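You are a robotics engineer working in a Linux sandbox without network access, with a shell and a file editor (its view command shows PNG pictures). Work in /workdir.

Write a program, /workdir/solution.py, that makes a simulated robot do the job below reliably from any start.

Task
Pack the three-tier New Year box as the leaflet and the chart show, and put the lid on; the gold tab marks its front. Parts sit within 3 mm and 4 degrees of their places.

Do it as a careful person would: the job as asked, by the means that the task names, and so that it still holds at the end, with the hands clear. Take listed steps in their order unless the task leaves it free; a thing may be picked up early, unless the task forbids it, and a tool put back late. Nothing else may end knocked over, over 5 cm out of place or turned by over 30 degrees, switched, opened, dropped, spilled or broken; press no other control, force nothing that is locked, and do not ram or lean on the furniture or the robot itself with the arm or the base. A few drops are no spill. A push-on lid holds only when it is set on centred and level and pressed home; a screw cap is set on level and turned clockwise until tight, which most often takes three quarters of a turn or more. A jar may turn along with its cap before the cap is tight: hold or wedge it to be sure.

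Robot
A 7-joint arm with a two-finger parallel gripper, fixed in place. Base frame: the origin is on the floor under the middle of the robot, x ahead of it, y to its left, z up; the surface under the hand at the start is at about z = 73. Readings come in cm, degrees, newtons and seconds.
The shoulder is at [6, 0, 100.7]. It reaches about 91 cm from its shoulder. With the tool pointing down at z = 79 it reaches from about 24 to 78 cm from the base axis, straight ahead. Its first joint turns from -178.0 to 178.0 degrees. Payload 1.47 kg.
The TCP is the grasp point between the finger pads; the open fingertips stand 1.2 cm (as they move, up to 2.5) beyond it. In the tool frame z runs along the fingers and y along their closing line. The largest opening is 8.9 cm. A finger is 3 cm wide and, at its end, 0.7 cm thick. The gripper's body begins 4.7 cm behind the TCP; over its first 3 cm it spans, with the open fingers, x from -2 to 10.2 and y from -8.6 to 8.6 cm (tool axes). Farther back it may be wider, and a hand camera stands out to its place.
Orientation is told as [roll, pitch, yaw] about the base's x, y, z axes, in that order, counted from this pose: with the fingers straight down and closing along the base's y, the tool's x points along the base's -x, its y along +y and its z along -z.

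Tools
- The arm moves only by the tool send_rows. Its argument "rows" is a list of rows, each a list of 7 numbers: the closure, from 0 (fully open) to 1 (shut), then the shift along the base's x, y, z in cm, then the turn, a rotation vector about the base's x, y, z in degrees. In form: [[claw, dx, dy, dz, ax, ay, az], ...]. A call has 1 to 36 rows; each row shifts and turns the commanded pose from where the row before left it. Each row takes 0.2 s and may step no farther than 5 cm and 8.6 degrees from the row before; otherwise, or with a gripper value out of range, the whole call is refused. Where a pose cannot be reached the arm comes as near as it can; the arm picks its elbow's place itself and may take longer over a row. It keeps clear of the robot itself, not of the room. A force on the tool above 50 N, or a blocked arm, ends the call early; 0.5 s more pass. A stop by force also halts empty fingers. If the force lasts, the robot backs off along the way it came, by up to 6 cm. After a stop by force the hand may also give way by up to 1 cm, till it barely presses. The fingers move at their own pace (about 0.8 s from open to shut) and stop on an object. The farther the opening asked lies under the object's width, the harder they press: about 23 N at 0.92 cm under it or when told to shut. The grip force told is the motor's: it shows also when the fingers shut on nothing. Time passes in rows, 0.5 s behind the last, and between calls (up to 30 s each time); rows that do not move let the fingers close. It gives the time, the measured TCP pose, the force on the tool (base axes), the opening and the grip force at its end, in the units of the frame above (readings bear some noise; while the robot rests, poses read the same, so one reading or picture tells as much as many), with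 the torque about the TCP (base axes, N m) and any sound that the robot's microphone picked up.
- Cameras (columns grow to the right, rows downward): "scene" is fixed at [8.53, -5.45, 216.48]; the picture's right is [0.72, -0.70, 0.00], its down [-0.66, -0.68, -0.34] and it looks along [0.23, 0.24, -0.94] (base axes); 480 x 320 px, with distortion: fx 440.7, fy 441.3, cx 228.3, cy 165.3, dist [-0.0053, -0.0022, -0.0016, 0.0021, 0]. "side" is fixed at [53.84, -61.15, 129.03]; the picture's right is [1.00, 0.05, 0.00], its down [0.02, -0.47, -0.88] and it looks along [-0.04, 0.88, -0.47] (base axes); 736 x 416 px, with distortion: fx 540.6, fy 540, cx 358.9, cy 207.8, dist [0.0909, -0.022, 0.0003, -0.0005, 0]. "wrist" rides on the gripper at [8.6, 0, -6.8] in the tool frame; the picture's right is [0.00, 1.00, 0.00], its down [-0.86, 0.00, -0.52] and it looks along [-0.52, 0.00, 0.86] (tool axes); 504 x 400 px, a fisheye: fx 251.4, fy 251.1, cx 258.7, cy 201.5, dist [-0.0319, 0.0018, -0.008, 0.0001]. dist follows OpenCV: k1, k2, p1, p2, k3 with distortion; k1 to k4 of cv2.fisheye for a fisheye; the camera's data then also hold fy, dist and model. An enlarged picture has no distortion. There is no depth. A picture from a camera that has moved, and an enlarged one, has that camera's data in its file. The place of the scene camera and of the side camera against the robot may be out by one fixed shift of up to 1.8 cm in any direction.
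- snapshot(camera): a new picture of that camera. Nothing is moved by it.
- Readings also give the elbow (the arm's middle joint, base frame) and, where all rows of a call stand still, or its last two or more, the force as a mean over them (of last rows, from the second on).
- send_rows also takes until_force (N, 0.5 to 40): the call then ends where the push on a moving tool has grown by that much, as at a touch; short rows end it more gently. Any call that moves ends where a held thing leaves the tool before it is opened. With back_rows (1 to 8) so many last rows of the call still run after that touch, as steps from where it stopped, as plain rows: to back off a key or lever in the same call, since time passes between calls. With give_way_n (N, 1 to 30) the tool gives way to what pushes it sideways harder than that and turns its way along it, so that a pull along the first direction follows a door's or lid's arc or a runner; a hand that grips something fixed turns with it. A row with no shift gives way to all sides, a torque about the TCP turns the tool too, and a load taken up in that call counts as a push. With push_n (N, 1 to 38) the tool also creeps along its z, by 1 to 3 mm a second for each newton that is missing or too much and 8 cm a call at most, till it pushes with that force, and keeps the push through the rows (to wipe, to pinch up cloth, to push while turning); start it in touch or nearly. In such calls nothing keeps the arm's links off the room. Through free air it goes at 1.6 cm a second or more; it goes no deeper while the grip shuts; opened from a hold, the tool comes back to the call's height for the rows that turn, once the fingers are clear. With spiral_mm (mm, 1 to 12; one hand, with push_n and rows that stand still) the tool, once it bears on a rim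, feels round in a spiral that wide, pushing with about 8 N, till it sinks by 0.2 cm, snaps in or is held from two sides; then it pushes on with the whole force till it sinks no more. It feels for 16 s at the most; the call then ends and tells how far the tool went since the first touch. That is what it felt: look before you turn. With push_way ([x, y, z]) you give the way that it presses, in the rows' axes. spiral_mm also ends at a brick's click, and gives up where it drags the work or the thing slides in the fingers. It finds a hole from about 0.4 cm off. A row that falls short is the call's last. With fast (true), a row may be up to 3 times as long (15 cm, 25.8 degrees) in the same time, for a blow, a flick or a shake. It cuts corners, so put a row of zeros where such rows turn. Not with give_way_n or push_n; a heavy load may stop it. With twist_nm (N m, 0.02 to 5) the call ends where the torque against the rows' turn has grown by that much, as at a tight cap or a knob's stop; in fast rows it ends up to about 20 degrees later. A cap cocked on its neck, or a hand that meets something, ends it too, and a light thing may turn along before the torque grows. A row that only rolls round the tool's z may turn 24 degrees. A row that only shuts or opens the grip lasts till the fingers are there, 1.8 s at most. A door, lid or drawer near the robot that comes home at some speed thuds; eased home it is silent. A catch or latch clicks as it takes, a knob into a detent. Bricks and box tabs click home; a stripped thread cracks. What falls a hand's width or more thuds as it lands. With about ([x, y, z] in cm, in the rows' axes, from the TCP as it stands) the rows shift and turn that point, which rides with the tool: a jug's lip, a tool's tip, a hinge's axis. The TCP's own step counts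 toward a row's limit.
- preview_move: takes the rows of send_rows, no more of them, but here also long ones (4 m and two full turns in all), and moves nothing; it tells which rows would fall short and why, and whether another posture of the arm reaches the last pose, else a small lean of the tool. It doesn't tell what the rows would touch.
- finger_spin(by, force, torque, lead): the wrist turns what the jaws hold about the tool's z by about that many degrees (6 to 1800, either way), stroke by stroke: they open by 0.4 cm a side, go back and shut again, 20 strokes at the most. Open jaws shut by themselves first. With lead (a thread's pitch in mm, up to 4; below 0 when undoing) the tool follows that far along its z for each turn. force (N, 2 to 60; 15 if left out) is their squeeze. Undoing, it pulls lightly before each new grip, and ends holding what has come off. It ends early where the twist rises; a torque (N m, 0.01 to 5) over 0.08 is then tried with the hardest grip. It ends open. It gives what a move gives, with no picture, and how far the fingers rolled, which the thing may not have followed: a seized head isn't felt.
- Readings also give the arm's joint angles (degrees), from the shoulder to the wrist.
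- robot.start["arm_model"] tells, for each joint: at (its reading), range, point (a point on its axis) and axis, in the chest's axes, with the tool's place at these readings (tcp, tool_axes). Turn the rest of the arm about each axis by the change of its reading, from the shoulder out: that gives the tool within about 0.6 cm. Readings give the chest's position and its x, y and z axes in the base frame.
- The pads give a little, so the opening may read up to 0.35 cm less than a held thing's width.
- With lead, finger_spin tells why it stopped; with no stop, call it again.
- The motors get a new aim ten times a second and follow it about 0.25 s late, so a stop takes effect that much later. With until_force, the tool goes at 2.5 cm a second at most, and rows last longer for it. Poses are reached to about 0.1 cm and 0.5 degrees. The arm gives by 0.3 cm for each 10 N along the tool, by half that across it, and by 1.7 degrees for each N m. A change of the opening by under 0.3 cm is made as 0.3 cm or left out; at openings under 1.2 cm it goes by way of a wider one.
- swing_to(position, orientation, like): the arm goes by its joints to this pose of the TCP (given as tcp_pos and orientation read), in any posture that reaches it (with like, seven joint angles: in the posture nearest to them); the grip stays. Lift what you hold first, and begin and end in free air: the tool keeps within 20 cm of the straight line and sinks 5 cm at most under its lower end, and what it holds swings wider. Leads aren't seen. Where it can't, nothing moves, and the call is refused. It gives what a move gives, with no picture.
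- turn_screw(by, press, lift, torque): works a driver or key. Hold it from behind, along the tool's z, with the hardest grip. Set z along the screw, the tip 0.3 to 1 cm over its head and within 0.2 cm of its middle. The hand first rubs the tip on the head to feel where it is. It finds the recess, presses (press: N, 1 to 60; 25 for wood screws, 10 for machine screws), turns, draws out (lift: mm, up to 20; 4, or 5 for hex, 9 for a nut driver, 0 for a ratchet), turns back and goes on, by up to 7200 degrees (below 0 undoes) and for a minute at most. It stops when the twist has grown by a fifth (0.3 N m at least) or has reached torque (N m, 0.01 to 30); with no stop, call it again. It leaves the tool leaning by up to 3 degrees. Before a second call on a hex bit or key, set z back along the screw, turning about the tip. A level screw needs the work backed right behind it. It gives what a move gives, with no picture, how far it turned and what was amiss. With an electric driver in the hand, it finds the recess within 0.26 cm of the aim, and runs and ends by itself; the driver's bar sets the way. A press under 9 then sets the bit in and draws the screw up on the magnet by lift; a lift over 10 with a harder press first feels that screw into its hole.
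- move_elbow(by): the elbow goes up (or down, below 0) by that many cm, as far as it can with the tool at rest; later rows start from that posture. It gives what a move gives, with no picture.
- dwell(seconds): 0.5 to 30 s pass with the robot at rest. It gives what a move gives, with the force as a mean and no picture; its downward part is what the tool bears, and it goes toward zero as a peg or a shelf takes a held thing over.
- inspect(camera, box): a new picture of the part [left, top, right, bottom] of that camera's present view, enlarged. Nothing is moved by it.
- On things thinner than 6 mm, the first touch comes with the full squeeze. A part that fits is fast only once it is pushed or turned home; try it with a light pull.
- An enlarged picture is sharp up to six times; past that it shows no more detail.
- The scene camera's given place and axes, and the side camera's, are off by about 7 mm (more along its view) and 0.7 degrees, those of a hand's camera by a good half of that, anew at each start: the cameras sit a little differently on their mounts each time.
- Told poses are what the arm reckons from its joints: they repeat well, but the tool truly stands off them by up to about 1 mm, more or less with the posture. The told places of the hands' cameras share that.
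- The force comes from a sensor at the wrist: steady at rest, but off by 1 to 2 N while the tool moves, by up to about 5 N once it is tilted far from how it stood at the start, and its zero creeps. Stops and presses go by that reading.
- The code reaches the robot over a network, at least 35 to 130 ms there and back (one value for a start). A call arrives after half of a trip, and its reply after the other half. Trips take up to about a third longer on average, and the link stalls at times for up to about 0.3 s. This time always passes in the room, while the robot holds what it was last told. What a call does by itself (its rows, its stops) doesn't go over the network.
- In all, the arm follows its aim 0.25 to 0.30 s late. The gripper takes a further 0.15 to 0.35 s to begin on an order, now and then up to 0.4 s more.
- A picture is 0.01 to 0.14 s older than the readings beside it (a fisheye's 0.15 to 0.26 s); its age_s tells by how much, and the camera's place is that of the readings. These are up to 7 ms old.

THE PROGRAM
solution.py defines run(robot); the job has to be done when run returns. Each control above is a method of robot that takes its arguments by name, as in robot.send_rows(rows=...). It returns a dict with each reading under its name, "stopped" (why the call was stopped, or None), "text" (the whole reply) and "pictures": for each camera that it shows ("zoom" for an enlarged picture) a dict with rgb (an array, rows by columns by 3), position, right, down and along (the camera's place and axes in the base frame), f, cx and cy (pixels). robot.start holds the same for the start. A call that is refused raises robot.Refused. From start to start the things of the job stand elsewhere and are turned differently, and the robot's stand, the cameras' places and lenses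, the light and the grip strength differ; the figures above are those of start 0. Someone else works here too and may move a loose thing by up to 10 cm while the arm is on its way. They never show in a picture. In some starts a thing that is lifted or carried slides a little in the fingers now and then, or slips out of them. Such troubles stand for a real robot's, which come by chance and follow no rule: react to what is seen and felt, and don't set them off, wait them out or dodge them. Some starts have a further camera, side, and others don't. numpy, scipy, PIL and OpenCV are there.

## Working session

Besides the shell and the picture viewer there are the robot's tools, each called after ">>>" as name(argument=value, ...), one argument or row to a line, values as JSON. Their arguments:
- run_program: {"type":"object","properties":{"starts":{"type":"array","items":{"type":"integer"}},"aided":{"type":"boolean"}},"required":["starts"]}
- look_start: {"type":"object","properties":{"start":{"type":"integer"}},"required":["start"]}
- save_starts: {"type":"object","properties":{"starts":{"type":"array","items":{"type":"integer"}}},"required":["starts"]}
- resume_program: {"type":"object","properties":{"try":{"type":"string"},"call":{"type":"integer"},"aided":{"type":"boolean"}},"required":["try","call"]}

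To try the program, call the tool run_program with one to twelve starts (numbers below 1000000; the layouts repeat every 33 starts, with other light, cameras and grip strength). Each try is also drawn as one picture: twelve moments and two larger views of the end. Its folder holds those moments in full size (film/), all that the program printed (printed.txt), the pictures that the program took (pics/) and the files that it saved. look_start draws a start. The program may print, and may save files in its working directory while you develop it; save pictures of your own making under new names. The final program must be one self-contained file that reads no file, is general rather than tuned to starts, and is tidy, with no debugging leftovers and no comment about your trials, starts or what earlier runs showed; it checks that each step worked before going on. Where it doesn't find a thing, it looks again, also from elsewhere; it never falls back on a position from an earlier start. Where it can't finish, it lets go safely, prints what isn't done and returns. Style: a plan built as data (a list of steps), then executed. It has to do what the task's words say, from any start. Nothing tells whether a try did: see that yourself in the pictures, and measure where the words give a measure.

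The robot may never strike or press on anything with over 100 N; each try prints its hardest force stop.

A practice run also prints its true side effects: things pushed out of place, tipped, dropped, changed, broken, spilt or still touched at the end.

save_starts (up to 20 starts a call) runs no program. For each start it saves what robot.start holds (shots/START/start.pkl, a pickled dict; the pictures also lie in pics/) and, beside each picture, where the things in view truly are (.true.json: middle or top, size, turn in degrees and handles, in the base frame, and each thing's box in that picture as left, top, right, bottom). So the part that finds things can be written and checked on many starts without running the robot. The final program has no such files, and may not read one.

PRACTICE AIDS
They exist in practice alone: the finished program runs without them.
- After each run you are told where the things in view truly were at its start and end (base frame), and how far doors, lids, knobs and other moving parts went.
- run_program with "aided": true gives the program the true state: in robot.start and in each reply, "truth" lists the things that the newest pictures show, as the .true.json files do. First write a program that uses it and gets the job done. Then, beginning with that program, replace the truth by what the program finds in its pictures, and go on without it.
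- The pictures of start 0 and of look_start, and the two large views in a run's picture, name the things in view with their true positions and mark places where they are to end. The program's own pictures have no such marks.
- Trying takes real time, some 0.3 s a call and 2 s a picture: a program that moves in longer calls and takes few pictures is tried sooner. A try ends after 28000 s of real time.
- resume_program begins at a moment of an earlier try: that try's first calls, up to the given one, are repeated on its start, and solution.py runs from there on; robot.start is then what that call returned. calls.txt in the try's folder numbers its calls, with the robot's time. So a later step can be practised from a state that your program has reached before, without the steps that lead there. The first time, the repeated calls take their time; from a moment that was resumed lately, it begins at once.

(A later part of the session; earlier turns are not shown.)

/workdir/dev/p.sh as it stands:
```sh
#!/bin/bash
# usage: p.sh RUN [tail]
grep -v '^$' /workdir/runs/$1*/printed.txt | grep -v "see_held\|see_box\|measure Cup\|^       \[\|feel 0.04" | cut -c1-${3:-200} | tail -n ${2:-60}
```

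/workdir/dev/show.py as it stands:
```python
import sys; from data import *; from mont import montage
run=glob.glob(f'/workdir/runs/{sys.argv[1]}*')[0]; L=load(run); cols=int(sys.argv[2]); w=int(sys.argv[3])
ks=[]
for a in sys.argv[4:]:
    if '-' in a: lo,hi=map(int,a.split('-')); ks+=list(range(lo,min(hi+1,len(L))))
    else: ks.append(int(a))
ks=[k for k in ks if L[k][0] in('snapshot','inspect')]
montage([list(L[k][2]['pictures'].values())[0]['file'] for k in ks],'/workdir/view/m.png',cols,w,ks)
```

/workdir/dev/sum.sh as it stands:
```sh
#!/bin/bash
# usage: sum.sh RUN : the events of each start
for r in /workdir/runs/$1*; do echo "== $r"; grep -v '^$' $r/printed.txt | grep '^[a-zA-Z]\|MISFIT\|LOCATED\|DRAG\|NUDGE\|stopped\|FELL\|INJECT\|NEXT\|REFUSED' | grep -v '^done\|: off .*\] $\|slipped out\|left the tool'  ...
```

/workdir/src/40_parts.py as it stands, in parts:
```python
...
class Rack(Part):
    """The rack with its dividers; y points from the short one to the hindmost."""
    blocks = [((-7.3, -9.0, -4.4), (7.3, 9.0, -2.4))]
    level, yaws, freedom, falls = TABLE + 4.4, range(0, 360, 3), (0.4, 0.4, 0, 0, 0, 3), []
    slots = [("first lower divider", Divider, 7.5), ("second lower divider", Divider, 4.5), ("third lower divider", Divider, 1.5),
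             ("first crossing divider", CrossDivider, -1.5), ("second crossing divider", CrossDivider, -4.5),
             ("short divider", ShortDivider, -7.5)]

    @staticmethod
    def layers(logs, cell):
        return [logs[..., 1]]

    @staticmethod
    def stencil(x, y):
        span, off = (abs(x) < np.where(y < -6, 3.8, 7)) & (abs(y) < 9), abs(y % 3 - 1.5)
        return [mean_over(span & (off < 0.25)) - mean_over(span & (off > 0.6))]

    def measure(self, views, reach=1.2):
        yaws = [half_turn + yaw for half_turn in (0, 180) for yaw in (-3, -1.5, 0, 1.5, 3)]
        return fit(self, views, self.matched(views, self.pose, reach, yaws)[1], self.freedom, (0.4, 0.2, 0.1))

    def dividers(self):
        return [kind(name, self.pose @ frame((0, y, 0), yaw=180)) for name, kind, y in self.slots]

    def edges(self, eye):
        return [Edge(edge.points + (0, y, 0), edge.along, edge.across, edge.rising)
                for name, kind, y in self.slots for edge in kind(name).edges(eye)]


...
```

>>> run_program(
  starts=[77,78,79,80,81,82],
  aided=true,
)

```text
start 77: the program ran to its end; ended at 2268 s after 949 calls; force stops 0; side effects: none; picture: runs/030_start77/film.png
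truly, at the start (base frame, cm): footed bottom tier middle [48.7, 38.0, 76.5], turned -133.0 degrees; lacquer tier middle [25.9, 32.5, 75.9], turned 132.0 degrees; lacquer tier middle [36.3, 56.0, 75.9], turned -37.0 degrees; lacquer lid middle [20.5, 74.6, 74.6], turned 134.0 degrees; long divider middle [11.5, 62.9, 75.6], turned -36.0 degrees; long divider middle [9.7, 60.4, 75.6], turned -36.0 degrees; long divider middle [8.0, 58.0, 75.6], turned -36.0 degrees; long divider middle [6.2, 55.6, 75.6], turned -36.0 degrees; long divider middle [4.4, 53.2, 75.6], turned -36.0 degrees; short divider middle [2.5, 50.9, 75.6], turned -36.0 degrees; taro cup middle [75.6, -9.7, 74.8], turned 41.0 degrees; carrot cup middle [48.6, 8.5, 75.8], turned 117.0 degrees; lotus root cup middle [73.1, 12.2, 75.8], turned -86.0 degrees; kelp roll cup middle [71.4, 3.5, 75.8], turned -133.0 degrees; black bean cup middle [43.2, 4.1, 74.8], turned 130.0 degrees; chestnut cup middle [38.6, 24.4, 74.8], turned 8.0 degrees
truly, at the end (base frame, cm): footed bottom tier middle [48.7, 38.0, 76.5], turned -133.0 degrees; lacquer tier middle [49.0, 37.8, 82.3], turned 137.0 degrees; lacquer tier middle [36.3, 56.0, 75.9], turned -37.0 degrees; lacquer lid middle [20.6, 74.7, 74.6], turned 134.0 degrees; long divider middle [60.2, 10.6, 75.8], turned 120.0 degrees; long divider middle [64.9, 19.5, 74.2], turned 126.0 degrees; long divider middle [49.0, 37.7, 76.9], turned -133.0 degrees; long divider middle [49.0, 37.7, 76.9], turned 137.0 degrees; long divider middle [4.4, 53.1, 75.6], turned -36.0 degrees; short divider middle [2.4, 50.8, 75.6], turned -36.0 degrees; taro cup middle [75.6, -9.7, 74.8], turned 41.0 degrees; carrot cup middle [48.6, 8.5, 75.8], turned 117.0 degrees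; lotus root cup middle [73.1, 12.2, 75.8], turned -86.0 degrees; kelp roll cup middle [71.4, 3.5, 75.8], turned -133.0 degrees; black bean cup middle [43.2, 4.1, 74.8], turned 130.0 degrees; chestnut cup middle [38.6, 24.4, 74.8], turned 8.0 degrees

start 78: the program ran to its end; ended at 1946 s after 845 calls; force stops 0; side effects: none; picture: runs/030_start78/film.png
truly, at the start (base frame, cm): footed bottom tier middle [41.1, 11.2, 76.5], turned -97.0 degrees; lacquer tier middle [42.3, 33.9, 75.9], turned 88.0 degrees; lacquer tier middle [60.9, 31.4, 75.9], turned 174.0 degrees; lacquer lid middle [62.2, 52.6, 74.6], turned -92.0 degrees; long divider middle [50.1, 54.1, 75.6], turned -89.0 degrees; long divider middle [47.1, 54.1, 75.6], turned -89.0 degrees; long divider middle [44.1, 54.0, 75.6], turned -89.0 degrees; long divider middle [41.1, 54.0, 75.6], turned -89.0 degrees; long divider middle [38.1, 54.0, 75.6], turned -89.0 degrees; short divider middle [35.1, 54.2, 75.6], turned -89.0 degrees; taro cup middle [69.0, -27.0, 74.8], turned -3.0 degrees; carrot cup middle [68.9, 2.5, 74.8], turned 93.0 degrees; lotus root cup middle [56.4, 12.4, 74.8], turned -89.0 degrees; kelp roll cup middle [34.3, -24.8, 74.8], turned 30.0 degrees; black bean cup middle [57.0, -21.7, 75.8], turned 58.0 degrees; chestnut cup middle [58.7, -7.4, 75.8], turned 65.0 degrees
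truly, at the end (base frame, cm): footed bottom tier middle [41.1, 11.3, 76.5], turned -97.0 degrees; lacquer tier middle [41.5, 11.3, 82.3], turned 83.0 degrees; lacquer tier middle [41.5, 11.3, 87.5], turned 172.0 degrees; lacquer lid middle [62.2, 52.6, 74.6], turned -92.0 degrees; long divider middle [41.5, 11.2, 76.9], turned -97.0 degrees; long divider middle [41.6, 11.3, 82.1], turned -97.0 degrees; long divider middle [41.5, 11.4, 87.3], turned 82.0 degrees; long divider middle [41.5, 11.3, 76.9], turned 173.0 degrees; long divider middle [41.6, 11.3, 82.1], turned 173.0 degrees; short divider middle [56.0, -14.5, 75.8], turned 0.0 degrees; taro cup middle [69.0, -27.0, 74.8], turned -3.0 degrees; carrot cup middle [68.9, 2.5, 74.8], turned 93.0 degrees; lotus root cup middle [56.4, 12.4, 74.8], turned -89.0 degrees; kelp roll cup middle [34.3, -24.8, 74.8], turned 30.0 degrees; black bean cup middle [57.0, -21.7, 75.8], turned 58.0 degrees; chestnut cup middle [58.7, -7.4, 75.8], turned 65.0 degrees

start 79: the program ran to its end; ended at 434 s after 204 calls; force stops 0; side effects: none; picture: runs/030_start79/film.png
truly, at the start (base frame, cm): footed bottom tier middle [45.0, 39.4, 76.5], turned -42.0 degrees; lacquer tier middle [20.5, 46.3, 75.9], turned -38.0 degrees; lacquer tier middle [35.8, 58.8, 75.9], turned -48.0 degrees; lacquer lid middle [19.8, 74.9, 74.6], turned -37.0 degrees; long divider middle [12.0, 64.0, 75.6], turned -45.0 degrees; long divider middle [9.8, 61.9, 75.6], turned -45.0 degrees; long divider middle [7.7, 59.8, 75.6], turned -45.0 degrees; long divider middle [5.6, 57.7, 75.6], turned -45.0 degrees; long divider middle [3.4, 55.6, 75.6], turned -45.0 degrees; short divider middle [1.1, 53.6, 75.6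], turned -45.0 degrees; taro cup middle [63.6, -5.8, 75.5], turned -127.0 degrees; carrot cup middle [70.3, 20.2, 75.8], turned -68.0 degrees; lotus root cup middle [34.0, 27.1, 74.8], turned -104.0 degrees; kelp roll cup middle [78.5, 14.3, 75.8], turned 64.0 degrees; black bean cup middle [80.2, 3.1, 74.8], turned -64.0 degrees; chestnut cup middle [43.2, 14.6, 75.4], turned -50.0 degrees
truly, at the end (base frame, cm): footed bottom tier middle [45.0, 39.4, 76.5], turned -42.0 degrees; lacquer tier middle [20.5, 46.3, 75.9], turned -38.0 degrees; lacquer tier middle [35.8, 58.8, 75.9], turned -48.0 degrees; lacquer lid middle [19.8, 74.9, 74.6], turned -37.0 degrees; long divider middle [36.0, 46.4, 73.9], turned -140.0 degrees; long divider middle [9.9, 61.9, 75.6], turned -45.0 degrees; long divider middle [7.7, 59.8, 75.6], turned -45.0 degrees; long divider middle [5.6, 57.7, 75.6], turned -45.0 degrees; long divider middle [3.5, 55.6, 75.6], turned -45.0 degrees; short divider middle [1.2, 53.6, 75.6], turned -45.0 degrees; taro cup middle [63.6, -5.8, 75.5], turned -127.0 degrees; carrot cup middle [70.3, 20.2, 75.8], turned -68.0 degrees; lotus root cup middle [34.0, 27.1, 74.8], turned -104.0 degrees; kelp roll cup middle [78.5, 14.3, 75.8], turned 64.0 degrees; black bean cup middle [80.2, 3.1, 74.8], turned -64.0 degrees; chestnut cup middle [43.2, 14.6, 75.4], turned -50.0 degrees

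start 80: the program ran to its end; ended at 712 s after 337 calls; force stops 0; side effects: none; picture: runs/030_start80/film.png
truly, at the start (base frame, cm): footed bottom tier middle [51.7, -4.3, 76.5], turned -92.0 degrees; lacquer tier middle [35.1, 17.1, 75.9], turned -91.0 degrees; lacquer tier middle [56.0, 18.3, 75.9], turned -76.0 degrees; lacquer lid middle [57.7, 41.2, 74.6], turned 167.0 degrees; long divider middle [44.3, 37.9, 75.6], turned -87.0 degrees; long divider middle [41.3, 37.8, 75.6], turned -87.0 degrees; long divider middle [38.3, 37.6, 75.6], turned -87.0 degrees; long divider middle [35.3, 37.4, 75.6], turned -87.0 degrees; long divider middle [32.3, 37.3, 75.6], turned -87.0 degrees; short divider middle [29.3, 37.3, 75.6], turned -87.0 degrees; taro cup middle [50.3, -28.8, 75.8], turned 14.0 degrees; carrot cup middle [68.1, -18.3, 74.8], turned -72.0 degrees; lotus root cup middle [35.5, -21.1, 75.8], turned 99.0 degrees; kelp roll cup middle [66.0, -45.0, 74.8], turned 51.0 degrees; black bean cup middle [33.1, -5.1, 74.8], turned -59.0 degrees; chestnut cup middle [28.5, -16.0, 74.8], turned 164.0 degrees
truly, at the end (base frame, cm): footed bottom tier middle [51.7, -4.3, 76.5], turned -92.0 degrees; lacquer tier middle [35.1, 17.1, 75.9], turned -91.0 degrees; lacquer tier middle [56.0, 18.3, 75.9], turned -76.0 degrees; lacquer lid middle [57.7, 41.2, 74.6], turned 167.0 degrees; long divider middle [43.5, -33.6, 75.8], turned 105.0 degrees; long divider middle [41.3, 37.8, 75.6], turned -87.0 degrees; long divider middle [38.3, 37.6, 75.6], turned -87.0 degrees; long divider middle [35.3, 37.4, 75.6], turned -87.0 degrees; long divider middle [32.3, 37.3, 75.6], turned -87.0 degrees; short divider middle [29.3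, 37.3, 75.6], turned -87.0 degrees; taro cup middle [50.3, -28.8, 75.8], turned 14.0 degrees; carrot cup middle [68.1, -18.3, 74.8], turned -72.0 degrees; lotus root cup middle [35.5, -21.1, 75.8], turned 99.0 degrees; kelp roll cup middle [66.0, -45.0, 74.8], turned 51.0 degrees; black bean cup middle [33.1, -5.1, 74.8], turned -59.0 degrees; chestnut cup middle [28.5, -16.0, 74.8], turned 164.0 degrees

start 81: the program ran to its end; ended at 310 s after 196 calls; force stops 0; side effects: none; picture: runs/030_start81/film.png
truly, at the start (base frame, cm): footed bottom tier middle [54.6, 10.8, 76.5], turned -93.0 degrees; lacquer tier middle [42.3, 30.2, 75.9], turned -89.0 degrees; lacquer tier middle [62.5, 32.0, 75.9], turned -78.0 degrees; lacquer lid middle [63.7, 53.4, 74.6], turned -2.0 degrees; long divider middle [51.2, 55.2, 75.6], turned -79.0 degrees; long divider middle [48.2, 54.6, 75.6], turned -79.0 degrees; long divider middle [45.3, 54.1, 75.6], turned -79.0 degrees; long divider middle [42.3, 53.5, 75.6], turned -79.0 degrees; long divider middle [39.4, 53.0, 75.6], turned -79.0 degrees; short divider middle [36.4, 52.6, 75.6], turned -79.0 degrees; taro cup middle [46.5, -8.2, 75.8], turned 78.0 degrees; carrot cup middle [56.2, -10.3, 75.8], turned 142.0 degrees; lotus root cup middle [35.0, 13.6, 74.8], turned 96.0 degrees; kelp roll cup middle [36.9, -17.9, 74.8], turned 61.0 degrees; black bean cup middle [69.4, 5.2, 74.8], turned -112.0 degrees; chestnut cup middle [31.2, -5.8, 74.8], turned -138.0 degrees
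truly, at the end (base frame, cm): footed bottom tier middle [54.6, 10.8, 76.5], turned -93.0 degrees; lacquer tier middle [42.3, 30.2, 75.9], turned -89.0 degrees; lacquer tier middle [62.5, 32.0, 75.9], turned -78.0 degrees; lacquer lid middle [63.7, 53.4, 74.6], turned -2.0 degrees; long divider middle [51.2, 55.2, 75.6], turned -79.0 degrees; long divider middle [48.2, 54.6, 75.6], turned -79.0 degrees; long divider middle [45.3, 54.1, 75.6], turned -79.0 degrees; long divider middle [42.3, 53.5, 75.6], turned -79.0 degrees; long divider middle [39.4, 53.0, 75.6], turned -79.0 degrees; short divider middle [36.4, 52.6, 75.6], turned -79.0 degrees; taro cup middle [46.5, -8.2, 75.8], turned 78.0 degrees; carrot cup middle [56.2, -10.3, 75.8], turned 142.0 degrees; lotus root cup middle [35.0, 13.6, 74.8], turned 96.0 degrees; kelp roll cup middle [36.9, -17.9, 74.8], turned 61.0 degrees; black bean cup middle [69.4, 5.2, 74.8], turned -112.0 degrees; chestnut cup middle [31.2, -5.8, 74.8], turned -138.0 degrees

start 82: the program ran to its end; ended at 1068 s after 580 calls; force stops 0; side effects: none; picture: runs/030_start82/film.png
truly, at the start (base frame, cm): footed bottom tier middle [47.6, 41.0, 76.5], turned 44.0 degrees; lacquer tier middle [22.4, 44.5, 75.9], turned -47.0 degrees; lacquer tier middle [35.5, 57.4, 75.9], turned -52.0 degrees; lacquer lid middle [18.3, 75.7, 74.6], turned 44.0 degrees; long divider middle [12.3, 66.6, 75.6], turned -44.0 degrees; long divider middle [10.2, 64.5, 75.6], turned -44.0 degrees; long divider middle [8.1, 62.3, 75.6], turned -44.0 degrees; long divider middle [6.0, 60.1, 75.6], turned -44.0 degrees; long divider middle [4.0, 58.0, 75.6], turned -44.0 degrees; short divider middle [1.7, 55.9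, 75.6], turned -44.0 degrees; taro cup middle [51.4, 2.9, 74.8], turned 133.0 degrees; carrot cup middle [40.5, 26.6, 74.8], turned 51.0 degrees; lotus root cup middle [31.5, 29.5, 74.8], turned 129.0 degrees; kelp roll cup middle [56.4, 14.3, 75.8], turned 11.0 degrees; black bean cup middle [63.6, 27.7, 75.8], turned 170.0 degrees; chestnut cup middle [58.6, -2.4, 74.8], turned -73.0 degrees
truly, at the end (base frame, cm): footed bottom tier middle [47.5, 41.2, 76.5], turned 44.0 degrees; lacquer tier middle [23.5, 43.9, 75.9], turned -48.0 degrees; lacquer tier middle [35.5, 57.4, 75.9], turned -52.0 degrees; lacquer lid middle [18.3, 75.7, 74.6], turned 44.0 degrees; long divider middle [47.6, 31.7, 80.2], turned -92.0 degrees; long divider middle [10.2, 64.5, 75.6], turned -44.0 degrees; long divider middle [47.2, 41.4, 76.9], turned -136.0 degrees; long divider middle [47.2, 41.4, 76.9], turned -46.0 degrees; long divider middle [4.0, 58.0, 75.6], turned -44.0 degrees; short divider middle [1.7, 55.9, 75.6], turned -44.0 degrees; taro cup middle [51.4, 2.9, 74.8], turned 133.0 degrees; carrot cup middle [40.5, 26.6, 74.8], turned 51.0 degrees; lotus root cup middle [31.5, 29.5, 74.8], turned 129.0 degrees; kelp roll cup middle [56.4, 14.3, 75.8], turned 11.0 degrees; black bean cup middle [63.6, 27.7, 75.8], turned 170.0 degrees; chestnut cup middle [58.6, -2.4, 74.8], turned -73.0 degrees
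```

```bash
cd /workdir; dev/sum.sh 030 175 | sed 's/^   //' | sed 's/lower divider/LD/g; s/crossing divider/CD/g'
```

```text
== /workdir/runs/030_start77
[100] INJECT at row 0 hand [12.57, 61.88, 83.18]
[108] FELL BACK first LD False
[124] LOCATED first LD middle [11.21 62.48 76.75] up [ 0.01 -0.19  0.98] score 0.60 truth ([11.3, 62.7, 75.6], 9)
[124] NEXT first LD: w 0.4 open 1.5 pick [ 7.29 64.64 79.71] up [-0.55  0.19 -0.81] -> place [62.49  6.88 77.76] up [-0.57  0.   -0.82] part up [0. 0. 1.]
[149] LOCATED first LD middle [60.26 10.62 75.98] up [0. 0. 1.] score 0.36 truth ([60.2, 10.6, 75.8], 0)
[161] LOCATED first LD middle [60.26 10.63 75.98] up [-0. -0.  1.] score 0.36 truth ([60.2, 10.6, 75.8], 0)
[173] LOCATED first LD middle [65.64 23.61 73.69] up [-0.01 -0.97  0.23] score 0.37 truth ([60.2, 10.6, 75.8], 0)
[191] LOCATED first LD middle [50.42 16.33 73.85] up [-0. -1. -0.] score 0.40 truth ([60.2, 10.6, 75.8], 0)
[211] LOCATED first LD middle [65.49 -4.52 75.63] up [-0.04  0.28  0.96] score 0.35 truth ([60.2, 10.6, 75.8], 0)
[251] LOCATED first LD middle [60.25 10.62 75.96] up [-0.  0.  1.] score 0.36 truth ([60.2, 10.6, 75.8], 0)
[265] LOCATED first LD middle [83.62 26.78 75.29] up [ 0.01  0.49 -0.87] score 0.49 truth ([60.2, 10.6, 75.8], 0)
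[277] LOCATED first LD middle [65.65 23.58 73.66] up [ 0.01 -0.98  0.19] score 0.35 truth ([60.2, 10.6, 75.8], 0)
[289] LOCATED first LD middle [50.43 16.32 73.62] up [-0.01 -0.98 -0.19] score 0.40 truth ([60.2, 10.6, 75.8], 0)
[301] LOCATED first LD middle [50.43 16.32 73.97] up [-0.01 -0.99  0.11] score 0.40 truth ([60.2, 10.6, 75.8], 0)
[319] LOCATED first LD middle [65.47 -4.53 75.98] up [-0.08  0.29  0.95] score 0.36 truth ([60.2, 10.6, 75.8], 0)
[319] DRAG first LD None 0 s
[343] INJECT at row 13 hand [32.58, 44.81, 85.65]
[351] FELL BACK first CD False
[365] LOCATED first CD middle [31.89 45.88 79.08] up [ 0. -1. -0.] score 0.91 truth ([31.9, 45.9, 79.0], 90)
[365] NEXT first CD: w 3.6 open 5.0 pick [30.14 44.31 81.9 ] up [ 0.71 -0.   -0.71] -> place [43.18 37.01 84.83] up [-0.66  0.   -0.75] part up [-1.    0.07  
[377] NEXT first CD: w 0.4 open 3.0 pick [43.27 32.86 87.04] up [-0.7  -0.07 -0.71] -> place [53.5  18.25 77.7 ] up [ 0.71 -0.   -0.71] part up [0. 0. 1.]
[402] LOCATED first CD middle [55.85 22.87 74.27] up [-0.01 -0.5   0.87] score 0.47 truth ([56.8, 21.5, 75.8], 180)
[414] LOCATED first CD middle [56.25 23.25 74.29] up [-0.03 -0.49  0.87] score 0.46 truth ([56.8, 21.5, 75.8], 180)
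[426] LOCATED first CD middle [56.2  23.22 74.27] up [ 0.   -0.51  0.86] score 0.45 truth ([56.8, 21.5, 75.8], 180)
[438] LOCATED first CD middle [55.92 23.25 75.69] up [ 0.01 -0.25  0.97] score 0.43 truth ([56.8, 21.5, 75.8], 180)
[450] LOCATED first CD middle [50.45 16.3  73.88] up [-0.  1. -0.] score 0.39 truth ([56.8, 21.5, 75.8], 180)
[462] LOCATED first CD middle [55.93 22.89 74.56] up [-0.01 -0.52  0.85] score 0.46 truth ([56.8, 21.5, 75.8], 180)
[474] LOCATED first CD middle [55.69 22.72 74.41] up [ 0.01 -0.51  0.86] score 0.46 truth ([56.8, 21.5, 75.8], 180)
[474] NEXT first CD: w 0.4 open 3.0 pick [59.51 24.78 76.48] up [ 0.01 -0.5  -0.87] -> place [59.55 24.3  77.3 ] up [ 0.  0. -1.] part up [0. 0. 1.]
first CD: the first CD is not where it was
[484] FELL BACK first CD True
[531] INJECT at row 2 hand [20.09, 53.86, 83.36]
[539] FELL BACK second LD False
[555] LOCATED second LD middle [19.99 59.26 73.22] up [-0.  1.  0.] score 0.69 truth ([20.0, 59.3, 73.2], 90)
[555] NEXT second LD: w 3.6 open 5.0 pick [20.85 57.68 75.61] up [-0. -0. -1.] -> place [63.1  20.56 75.59] up [ 0.  0. -1.] part up [0. 1. 0.]
[581] LOCATED second LD middle [64.12 18.85 74.51] up [-0.    0.98 -0.19] score 0.53 truth ([64.1, 18.8, 74.2], 90)
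[593] LOCATED second LD middle [64.12 18.82 74.53] up [-0.    0.98 -0.18] score 0.52 truth ([64.1, 18.8, 74.2], 90)
[605] LOCATED second LD middle [64.12 18.85 74.49] up [ 0.02  0.98 -0.21] score 0.42 truth ([64.1, 18.8, 74.2], 90)
[617] LOCATED second LD middle [65.67 23.62 73.56] up [-0.    0.96 -0.27] score 0.39 truth ([64.1, 18.8, 74.2], 90)
[629] LOCATED second LD middle [64.14 18.87 74.47] up [ 0.    0.98 -0.19] score 0.53 truth ([64.1, 18.8, 74.2], 90)
[641] LOCATED second LD middle [64.13 18.85 74.61] up [ 0.    0.98 -0.21] score 0.54 truth ([64.1, 18.8, 74.2], 90)
[655] LOCATED second LD middle [64.13 18.78 74.73] up [ 0.    0.97 -0.23] score 0.53 truth ([64.1, 18.8, 74.2], 90)
[655] NEXT second LD: w 3.6 open 5.0 pick [64.79 16.52 77.37] up [ 0.69  0.21 -0.69] -> place [43.18 37.   90.04] up [-0.65 -0.01 -0.76] part up [1.   0.08 0.01]
second LD: the fingers did not get hold of the second LD
[664] FELL BACK second LD False
[678] LOCATED second LD middle [64.3  18.96 74.69] up [ 0.    0.97 -0.23] score 0.53 truth ([64.2, 18.9, 74.2], 90)
[690] LOCATED second LD middle [64.29 18.97 74.57] up [ 0.    0.98 -0.2 ] score 0.53 truth ([64.2, 18.9, 74.2], 90)
[702] LOCATED second LD middle [64.27 18.95 74.77] up [ 0.    0.97 -0.22] score 0.47 truth ([64.2, 18.9, 74.2], 90)
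[714] LOCATED second LD middle [65.64 23.61 73.66] up [ 0.01  0.96 -0.27] score 0.40 truth ([64.2, 18.9, 74.2], 90)
[726] LOCATED second LD middle [64.31 18.97 74.61] up [ 0.    0.98 -0.21] score 0.53 truth ([64.2, 18.9, 74.2], 90)
[738] LOCATED second LD middle [64.31 18.99 74.54] up [ 0.01  0.98 -0.2 ] score 0.53 truth ([64.2, 18.9, 74.2], 90)
[750] LOCATED second LD middle [64.3  18.95 74.68] up [ 0.    0.97 -0.23] score 0.52 truth ([64.2, 18.9, 74.2], 90)
[750] NEXT second LD: w 3.6 open 5.0 pick [65.02 16.67 77.35] up [ 0.69  0.2  -0.7 ] -> place [43.18 37.   90.04] up [-0.65 -0.01 -0.76] part up [1.   0.08 0.01]
second LD: the fingers did not get hold of the second LD
[759] FELL BACK second LD False
[773] LOCATED second LD middle [64.52 19.15 74.58] up [ 0.    0.97 -0.25] score 0.51 truth ([64.5, 19.1, 74.2], 90)
[785] LOCATED second LD middle [68.21 20.89 73.77] up [ 0.    0.97 -0.23] score 0.39 truth ([64.5, 19.1, 74.2], 90)
[797] LOCATED second LD middle [65.66 23.58 73.54] up [-0.    0.97 -0.24] score 0.41 truth ([64.5, 19.1, 74.2], 90)
[809] LOCATED second LD middle [65.65 23.55 73.75] up [ 0.01  0.98 -0.22] score 0.42 truth ([64.5, 19.1, 74.2], 90)
[821] LOCATED second LD middle [64.51 19.12 74.68] up [ 0.    0.98 -0.21] score 0.52 truth ([64.5, 19.1, 74.2], 90)
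[833] LOCATED second LD middle [64.53 19.13 74.75] up [ 0.    0.98 -0.21] score 0.52 truth ([64.5, 19.1, 74.2], 90)
[845] LOCATED second LD middle [64.55 19.15 74.54] up [ 0.01  0.98 -0.19] score 0.53 truth ([64.5, 19.1, 74.2], 90)
[845] NEXT second LD: w 3.6 open 5.0 pick [65.35 16.89 77.32] up [ 0.69  0.19 -0.7 ] -> place [43.18 37.   90.04] up [-0.65 -0.01 -0.76] part up [1.   0.08 0.01]
second LD: the fingers did not get hold of the second LD
[854] FELL BACK second LD False
[868] LOCATED second LD middle [64.69 19.26 74.67] up [ 0.    0.98 -0.21] score 0.53 truth ([64.7, 19.3, 74.2], 90)
[880] LOCATED second LD middle [67.61 21.44 75.24] up [0.2  0.97 0.1 ] score 0.42 truth ([64.7, 19.3, 74.2], 90)
[892] LOCATED second LD middle [65.65 23.57 73.79] up [ 0.01  0.98 -0.21] score 0.44 truth ([64.7, 19.3, 74.2], 90)
[904] LOCATED second LD middle [65.66 23.56 73.76] up [ 0.01  0.98 -0.19] score 0.44 truth ([64.7, 19.3, 74.2], 90)
[916] LOCATED second LD middle [64.71 19.28 74.44] up [ 0.03  0.98 -0.17] score 0.52 truth ([64.7, 19.3, 74.2], 90)
[928] LOCATED second LD middle [64.72 19.29 74.42] up [ 0.01  0.98 -0.18] score 0.53 truth ([64.7, 19.3, 74.2], 90)
[940] LOCATED second LD middle [64.69 19.28 74.56] up [ 0.01  0.98 -0.22] score 0.52 truth ([64.7, 19.3, 74.2], 90)
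[940] NEXT second LD: w 3.6 open 5.0 pick [65.59 17.06 77.21] up [ 0.69  0.18 -0.7 ] -> place [43.18 37.   90.04] up [-0.65 -0.01 -0.76] part up [1.   0.08 0.01]
second LD: the fingers did not get hold of the second LD
Stopped: the fingers did not get hold of the second LD. Not done: middle tier: divider from left to right; middle tier: divider from front to back; middle tier: che
real time 2531 s, cpu 884 s, 950 calls
== /workdir/runs/030_start78
[84] INJECT at row 7 hand [45.6, 31.06, 84.74]
[92] FELL BACK first LD False
[106] LOCATED first LD middle [46.38 37.43 78.94] up [ 0.48 -0.04  0.88] score 0.57 truth ([46.4, 37.4, 78.9], 28)
[106] NEXT first LD: w 0.4 open 3.0 pick [46.09 39.79 83.52] up [ 0.15  0.04 -0.99] -> place [ 57.52 -14.25  77.69] up [-0.34  0.   -0.94] part up [0. 0. 1.]
[130] LOCATED first LD middle [ 53.35 -14.27  75.8 ] up [-0.  0.  1.] score 0.42 truth ([53.4, -14.3, 75.8], 0)
[142] LOCATED first LD middle [ 63.12 -21.5   73.62] up [0.02 0.96 0.27] score 0.38 truth ([53.4, -14.3, 75.8], 0)
[154] LOCATED first LD middle [ 53.31 -14.29  75.89] up [ 0. -0.  1.] score 0.45 truth ([53.4, -14.3, 75.8], 0)
[166] LOCATED first LD middle [ 51.73 -14.28  75.69] up [-0.  0.  1.] score 0.38 truth ([53.4, -14.3, 75.8], 0)
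[184] LOCATED first LD middle [ 53.32 -14.27  75.82] up [-0. -0.  1.] score 0.43 truth ([53.4, -14.3, 75.8], 0)
[196] LOCATED first LD middle [ 53.96 -13.83  75.98] up [ 0.02 -0.25  0.97] score 0.33 truth ([53.4, -14.3, 75.8], 0)
[255] INJECT at row 13 hand [42.23, 16.76, 91.12]
[263] FELL BACK second LD False
[277] LOCATED second LD middle [42.91 28.8  73.09] up [-0. -1. -0.] score 0.77 truth ([42.9, 28.8, 73.2], 90)
[277] NEXT second LD: w 3.6 open 5.0 pick [42.94 31.16 75.91] up [ 0.71 -0.   -0.71] -> place [36.41  8.09 89.99] up [-0.65 -0.   -0.76] part up [-1.    0.08 -0.
[289] NEXT second LD: w 0.4 open 3.0 pick [33.09  5.54 92.03] up [ 0.82  0.08 -0.56] -> place [ 57.72 -14.25  77.76] up [-0.57  0.   -0.82] part up [0. 0. 1.]
[314] LOCATED second LD middle [ 53.23 -14.23  75.82] up [-0.  0.  1.] score 0.42 truth ([53.3, -14.2, 75.8], 0)
[326] LOCATED second LD middle [ 63.15 -21.46  73.79] up [-0.03 -0.96  0.28] score 0.38 truth ([53.3, -14.2, 75.8], 0)
[338] LOCATED second LD middle [ 53.29 -14.23  75.72] up [-0.  0.  1.] score 0.44 truth ([53.3, -14.2, 75.8], 0)
[350] LOCATED second LD middle [ 51.77 -14.22  75.77] up [-0.  0.  1.] score 0.38 truth ([53.3, -14.2, 75.8], 0)
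[368] LOCATED second LD middle [ 53.21 -14.22  75.8 ] up [-0.  0.  1.] score 0.41 truth ([53.3, -14.2, 75.8], 0)
[437] INJECT at row 10 hand [42.27, 24.15, 96.37]
[445] FELL BACK third LD False
[459] LOCATED third LD middle [44.51 29.93 73.27] up [ 0.  1. -0.] score 0.83 truth ([44.6, 29.9, 73.2], 90)
[459] NEXT third LD: w 3.6 open 5.0 pick [44.5  32.28 76.09] up [ 0.71 -0.   -0.71] -> place [36.49  8.18 95.19] up [-0.65 -0.01 -0.76] part up [-1.   -0.08  0.0
[471] NEXT third LD: w 0.4 open 3.0 pick [33.96 11.38 97.47] up [-0.7   0.08 -0.71] -> place [ 48.66 -14.25  77.7 ] up [ 0.71 -0.   -0.71] part up [0. 0. 1.]
[498] LOCATED third LD middle [ 53.19 -14.3   75.74] up [0. 0. 1.] score 0.40 truth ([53.3, -14.3, 75.8], 0)
[510] LOCATED third LD middle [ 63.12 -21.53  73.91] up [ 0.02 -0.97 -0.25] score 0.39 truth ([53.3, -14.3, 75.8], 0)
[522] LOCATED third LD middle [ 53.33 -14.29  75.78] up [ 0. -0.  1.] score 0.42 truth ([53.3, -14.3, 75.8], 0)
[534] LOCATED third LD middle [ 51.72 -14.27  75.8 ] up [0. 0. 1.] score 0.38 truth ([53.3, -14.3, 75.8], 0)
[552] LOCATED third LD middle [ 51.81 -14.26  75.74] up [0. 0. 1.] score 0.36 truth ([53.3, -14.3, 75.8], 0)
[590] INJECT at row 12 hand [36.66, 23.41, 96.17]
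[598] FELL BACK short divider False
[612] LOCATED short divider middle [37.46 26.05 75.36] up [-0. -0.  1.] score 0.58 truth ([37.5, 26.1, 74.8], 180)
[612] NEXT short divider: w 0.4 open 3.0 pick [35.55 27.14 77.85] up [ 0. -0. -1.] -> place [ 53.8 -14.5  77.3] up [ 0.  0. -1.] part up [0. 0. 1.]
[637] LOCATED short divider middle [ 55.83 -14.56  75.53] up [-0.  0.  1.] score 0.41 truth ([56.0, -14.5, 75.8], 180)
[649] LOCATED short divider middle [ 63.14 -18.58  73.63] up [0.02 0.96 0.27] score 0.34 truth ([56.0, -14.5, 75.8], 180)
[661] LOCATED short divider middle [60.88 -3.81 73.67] up [ 0.13 -0.99 -0.  ] score 0.33 truth ([56.0, -14.5, 75.8], 180)
[673] LOCATED short divider middle [ 55.84 -14.58  75.47] up [-0. -0.  1.] score 0.41 truth ([56.0, -14.5, 75.8], 180)
[697] LOCATED short divider middle [ 55.81 -14.58  75.46] up [0. 0. 1.] score 0.39 truth ([56.0, -14.5, 75.8], 180)
[739] LOCATED short divider middle [ 55.86 -14.6   75.42] up [ 0. -0.  1.] score 0.41 truth ([56.0, -14.5, 75.8], 180)
[763] LOCATED short divider middle [61.04 -3.79 73.39] up [-0.03 -0.96  0.27] score 0.32 truth ([56.0, -14.5, 75.8], 180)
[775] LOCATED short divider middle [41.8  -6.03 74.  ] up [ 0.08 -1.    0.  ] score 0.35 truth ([56.0, -14.5, 75.8], 180)
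[793] LOCATED short divider middle [ 60.21 -37.61  73.86] up [-0.05  0.    1.  ] score 0.42 truth ([56.0, -14.5, 75.8], 180)
[805] LOCATED short divider middle [ 63.17 -19.44  73.52] up [-0.    0.96  0.29] score 0.32 truth ([56.0, -14.5, 75.8], 180)
[843] LOCATED short divider middle [ 55.86 -14.57  75.54] up [-0. -0.  1.] score 0.42 truth ([56.0, -14.5, 75.8], 180)
Stopped: DEV CAP on searches. Not done: top tier: short divider in the front half; top tier: check
real time 2151 s, cpu 647 s, 846 calls
== /workdir/runs/030_start79
[87] INJECT at row 18 hand [40.14, 43.6, 85.77]
[95] FELL BACK first LD False
[109] LOCATED first LD middle [39.29 44.99 81.46] up [ 0.   -0.3   0.95] score 0.42 truth ([36.0, 46.4, 73.9], 68)
[121] LOCATED first LD middle [50.95 45.09 79.02] up [-0.   -0.28  0.96] score 0.37 truth ([36.0, 46.4, 73.9], 68)
[133] LOCATED first LD middle [51.94 62.23 75.38] up [-0.07 -0.3   0.95] score 0.59 truth ([36.0, 46.4, 73.9], 68)
[133] NEXT first LD: w 0.4 open 3.0 pick [52.67 60.24 78.26] up [ 0.26  0.3  -0.92] -> place [54.51 24.51 77.69] up [ 0.34 -0.   -0.94] part up [0. 0. 1.]
first LD: the fingers did not get hold of the first LD
[140] FELL BACK first LD False
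[154] LOCATED first LD middle [51.76 62.16 75.95] up [ 0.15 -0.29  0.95] score 0.58 truth ([36.0, 46.4, 73.9], 68)
[154] NEXT first LD: w 0.4 open 3.0 pick [52.89 60.19 78.03] up [ 0.15  0.29 -0.95] -> place [54.73 24.73 77.3 ] up [ 0.  0. -1.] part up [0. 0. 1.]
first LD: the fingers did not get hold of the first LD
[161] FELL BACK first LD False
[175] LOCATED first LD middle [51.58 62.71 75.24] up [-0.06  0.31 -0.95] score 0.57 truth ([36.0, 46.4, 73.9], 68)
[175] NEXT first LD: w 0.4 open 3.0 pick [52.44 60.54 78.18] up [-0.5  -0.31 -0.81] -> place [35.44 39.52 84.59] up [ 0.82  0.07 -0.57] part up [-1.   -0.07  0. 
first LD: the fingers did not get hold of the first LD
[182] FELL BACK first LD False
[196] LOCATED first LD middle [51.89 62.3  75.94] up [ 0.16  0.29 -0.94] score 0.59 truth ([36.0, 46.4, 73.9], 68)
first LD: there is no spare place for the first LD
first LD: there is no spare place for the first LD
first LD: there is no spare place for the first LD
first LD: there is no spare place for the first LD
Stopped: there is no spare place for the first LD. Not done: bottom tier: divider from left to right; bottom tier: divider from front to back; bottom tier: check; m
real time 458 s, cpu 130 s, 205 calls
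== /workdir/runs/030_start80
[86] INJECT at row 13 hand [49.49, 11.95, 85.85]
[94] FELL BACK first LD False
[108] LOCATED first LD middle [51.92 13.88 77.88] up [ 0.47 -0.88  0.08] score 0.68 truth ([52.0, 13.8, 77.7], 86)
[108] NEXT first LD: w 3.6 open 5.0 pick [49.37 13.94 82.48] up [ 0.12  0.08 -0.99] -> place [47.6  -0.53 86.88] up [-0.78  0.   -0.63] part up [-1.    0.07  0. 
[120] NEXT first LD: w 0.4 open 3.0 pick [44.62 -3.32 87.14] up [-0.71 -0.07 -0.71] -> place [ 42.31 -29.06  77.7 ] up [ 0.71 -0.   -0.71] part up [0. 0. 1.]
[145] LOCATED first LD middle [ 43.57 -33.59  75.78] up [-0. -0.  1.] score 0.37 truth ([43.5, -33.6, 75.8], 0)
[157] LOCATED first LD middle [ 43.66 -33.65  75.82] up [0. 0. 1.] score 0.35 truth ([43.5, -33.6, 75.8], 0)
[169] LOCATED first LD middle [ 52.29 -15.07  73.3 ] up [-0.08  1.    0.  ] score 0.36 truth ([43.5, -33.6, 75.8], 0)
[187] LOCATED first LD middle [ 43.6  -33.6   75.91] up [-0. -0.  1.] score 0.37 truth ([43.5, -33.6, 75.8], 0)
[243] LOCATED first LD middle [ 43.45 -33.66  75.07] up [-0.  0.  1.] score 0.34 truth ([43.5, -33.6, 75.8], 0)
[257] LOCATED first LD middle [ 43.59 -33.58  75.83] up [-0. -0.  1.] score 0.37 truth ([43.5, -33.6, 75.8], 0)
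[269] LOCATED first LD middle [ 52.57 -15.17  73.85] up [-0.06  0.96  0.26] score 0.34 truth ([43.5, -33.6, 75.8], 0)
[335] LOCATED first LD middle [ 43.45 -33.64  75.07] up [-0. -0.  1.] score 0.37 truth ([43.5, -33.6, 75.8], 0)
Stopped: DEV CAP on searches. Not done: bottom tier: divider from left to right; bottom tier: divider from front to back; bottom tier: check; middle tier on; middle tier: divi
real time 806 s, cpu 253 s, 338 calls
== /workdir/runs/030_start81
Stopped: the bottom tier with its gold tab was not found. Not done: find the parts; bottom tier: divider from left to right; bottom tier: divider from front to back; bottom ti
real time 224 s, cpu 13 s, 197 calls
== /workdir/runs/030_start82
[82] INJECT at row 12 hand [41.94, 43.42, 85.71]
[90] FELL BACK first LD False
[104] LOCATED first LD middle [39.21 48.3  79.5 ] up [-0.11  0.98  0.19] score 0.86 truth ([39.3, 48.2, 79.5], 79)
[104] NEXT first LD: w 3.6 open 5.0 pick [37.23 44.47 82.63] up [ 0.73  0.19 -0.65] -> place [46.19 35.35 87.06] up [-0.52  0.   -0.86] part up [ 1.   -0.07  0. 
[117] NEXT first LD: w 0.4 open 3.0 pick [46.21 31.55 87.07] up [-0.7  -0.07 -0.71] -> place [49.25 21.75 77.7 ] up [ 0.71 -0.   -0.71] part up [0. 0. 1.]
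first LD: the first LD is not where it was
[121] FELL BACK first LD False
[137] LOCATED first LD middle [44.32 33.58 82.61] up [ 0.99 -0.14  0.01] score 0.42 truth ([44.4, 33.6, 82.3], 90)
[149] LOCATED first LD middle [53.79 32.5  73.75] up [ 0.   -0.88 -0.48] score 0.52 truth ([44.4, 33.6, 82.3], 90)
[161] LOCATED first LD middle [53.72 32.45 73.93] up [-0.01 -0.89 -0.45] score 0.53 truth ([44.4, 33.6, 82.3], 90)
[173] LOCATED first LD middle [44.34 33.61 82.5 ] up [ 0.99 -0.14  0.01] score 0.44 truth ([44.4, 33.6, 82.3], 90)
[185] LOCATED first LD middle [44.35 33.54 82.59] up [ 0.99 -0.14  0.01] score 0.44 truth ([44.4, 33.6, 82.3], 90)
[197] LOCATED first LD middle [44.17 33.6  83.64] up [ 0.99 -0.14 -0.02] score 0.45 truth ([44.4, 33.6, 82.3], 90)
[209] LOCATED first LD middle [44.32 33.6  82.53] up [ 0.99 -0.14  0.  ] score 0.45 truth ([44.4, 33.6, 82.3], 90)
[209] DRAG first LD None 2 s
middle tier: the middle tier does not go in
middle tier: the middle tier does not go in
middle tier: the middle tier does not go in
middle tier: the middle tier does not go in
Stopped: the middle tier does not go in. Not done: middle tier on; middle tier: divider from left to right; middle tier: divider from front to back; middle tier: check; top ti
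real time 1126 s, cpu 169 s, 581 calls
```

```bash
cd /workdir; dev/p.sh 030_start81 20; cd dev; python3 show.py 030_start81 4 320 10-46
```

```text
   [50] calibrate 0.52 [-0.07 -0.07  0.02 -0.46 -0.27  0.18] [55.46 11.23 80.  ] 86.1
   [98] calibrate 0.51 [-0.06 -0.03  0.01 -0.44 -0.24  0.3 ] [55.45 11.23 80.  ] -4.1
   [146] calibrate 0.52 [-0.08 -0.06  0.   -0.44 -0.2   0.09] [55.44 11.22 80.  ] 86.1
   [194] calibrate 0.52 [-0.07 -0.06  0.   -0.43 -0.19  0.14] [55.48 11.24 80.  ] 86.1
Stopped: the bottom tier with its gold tab was not found. Not done: find the parts; bottom tier: divider from left to right; bottom tier: divider from front to back; bottom tier: check; middle tier on
real time 224 s, cpu 13 s, 197 calls
```

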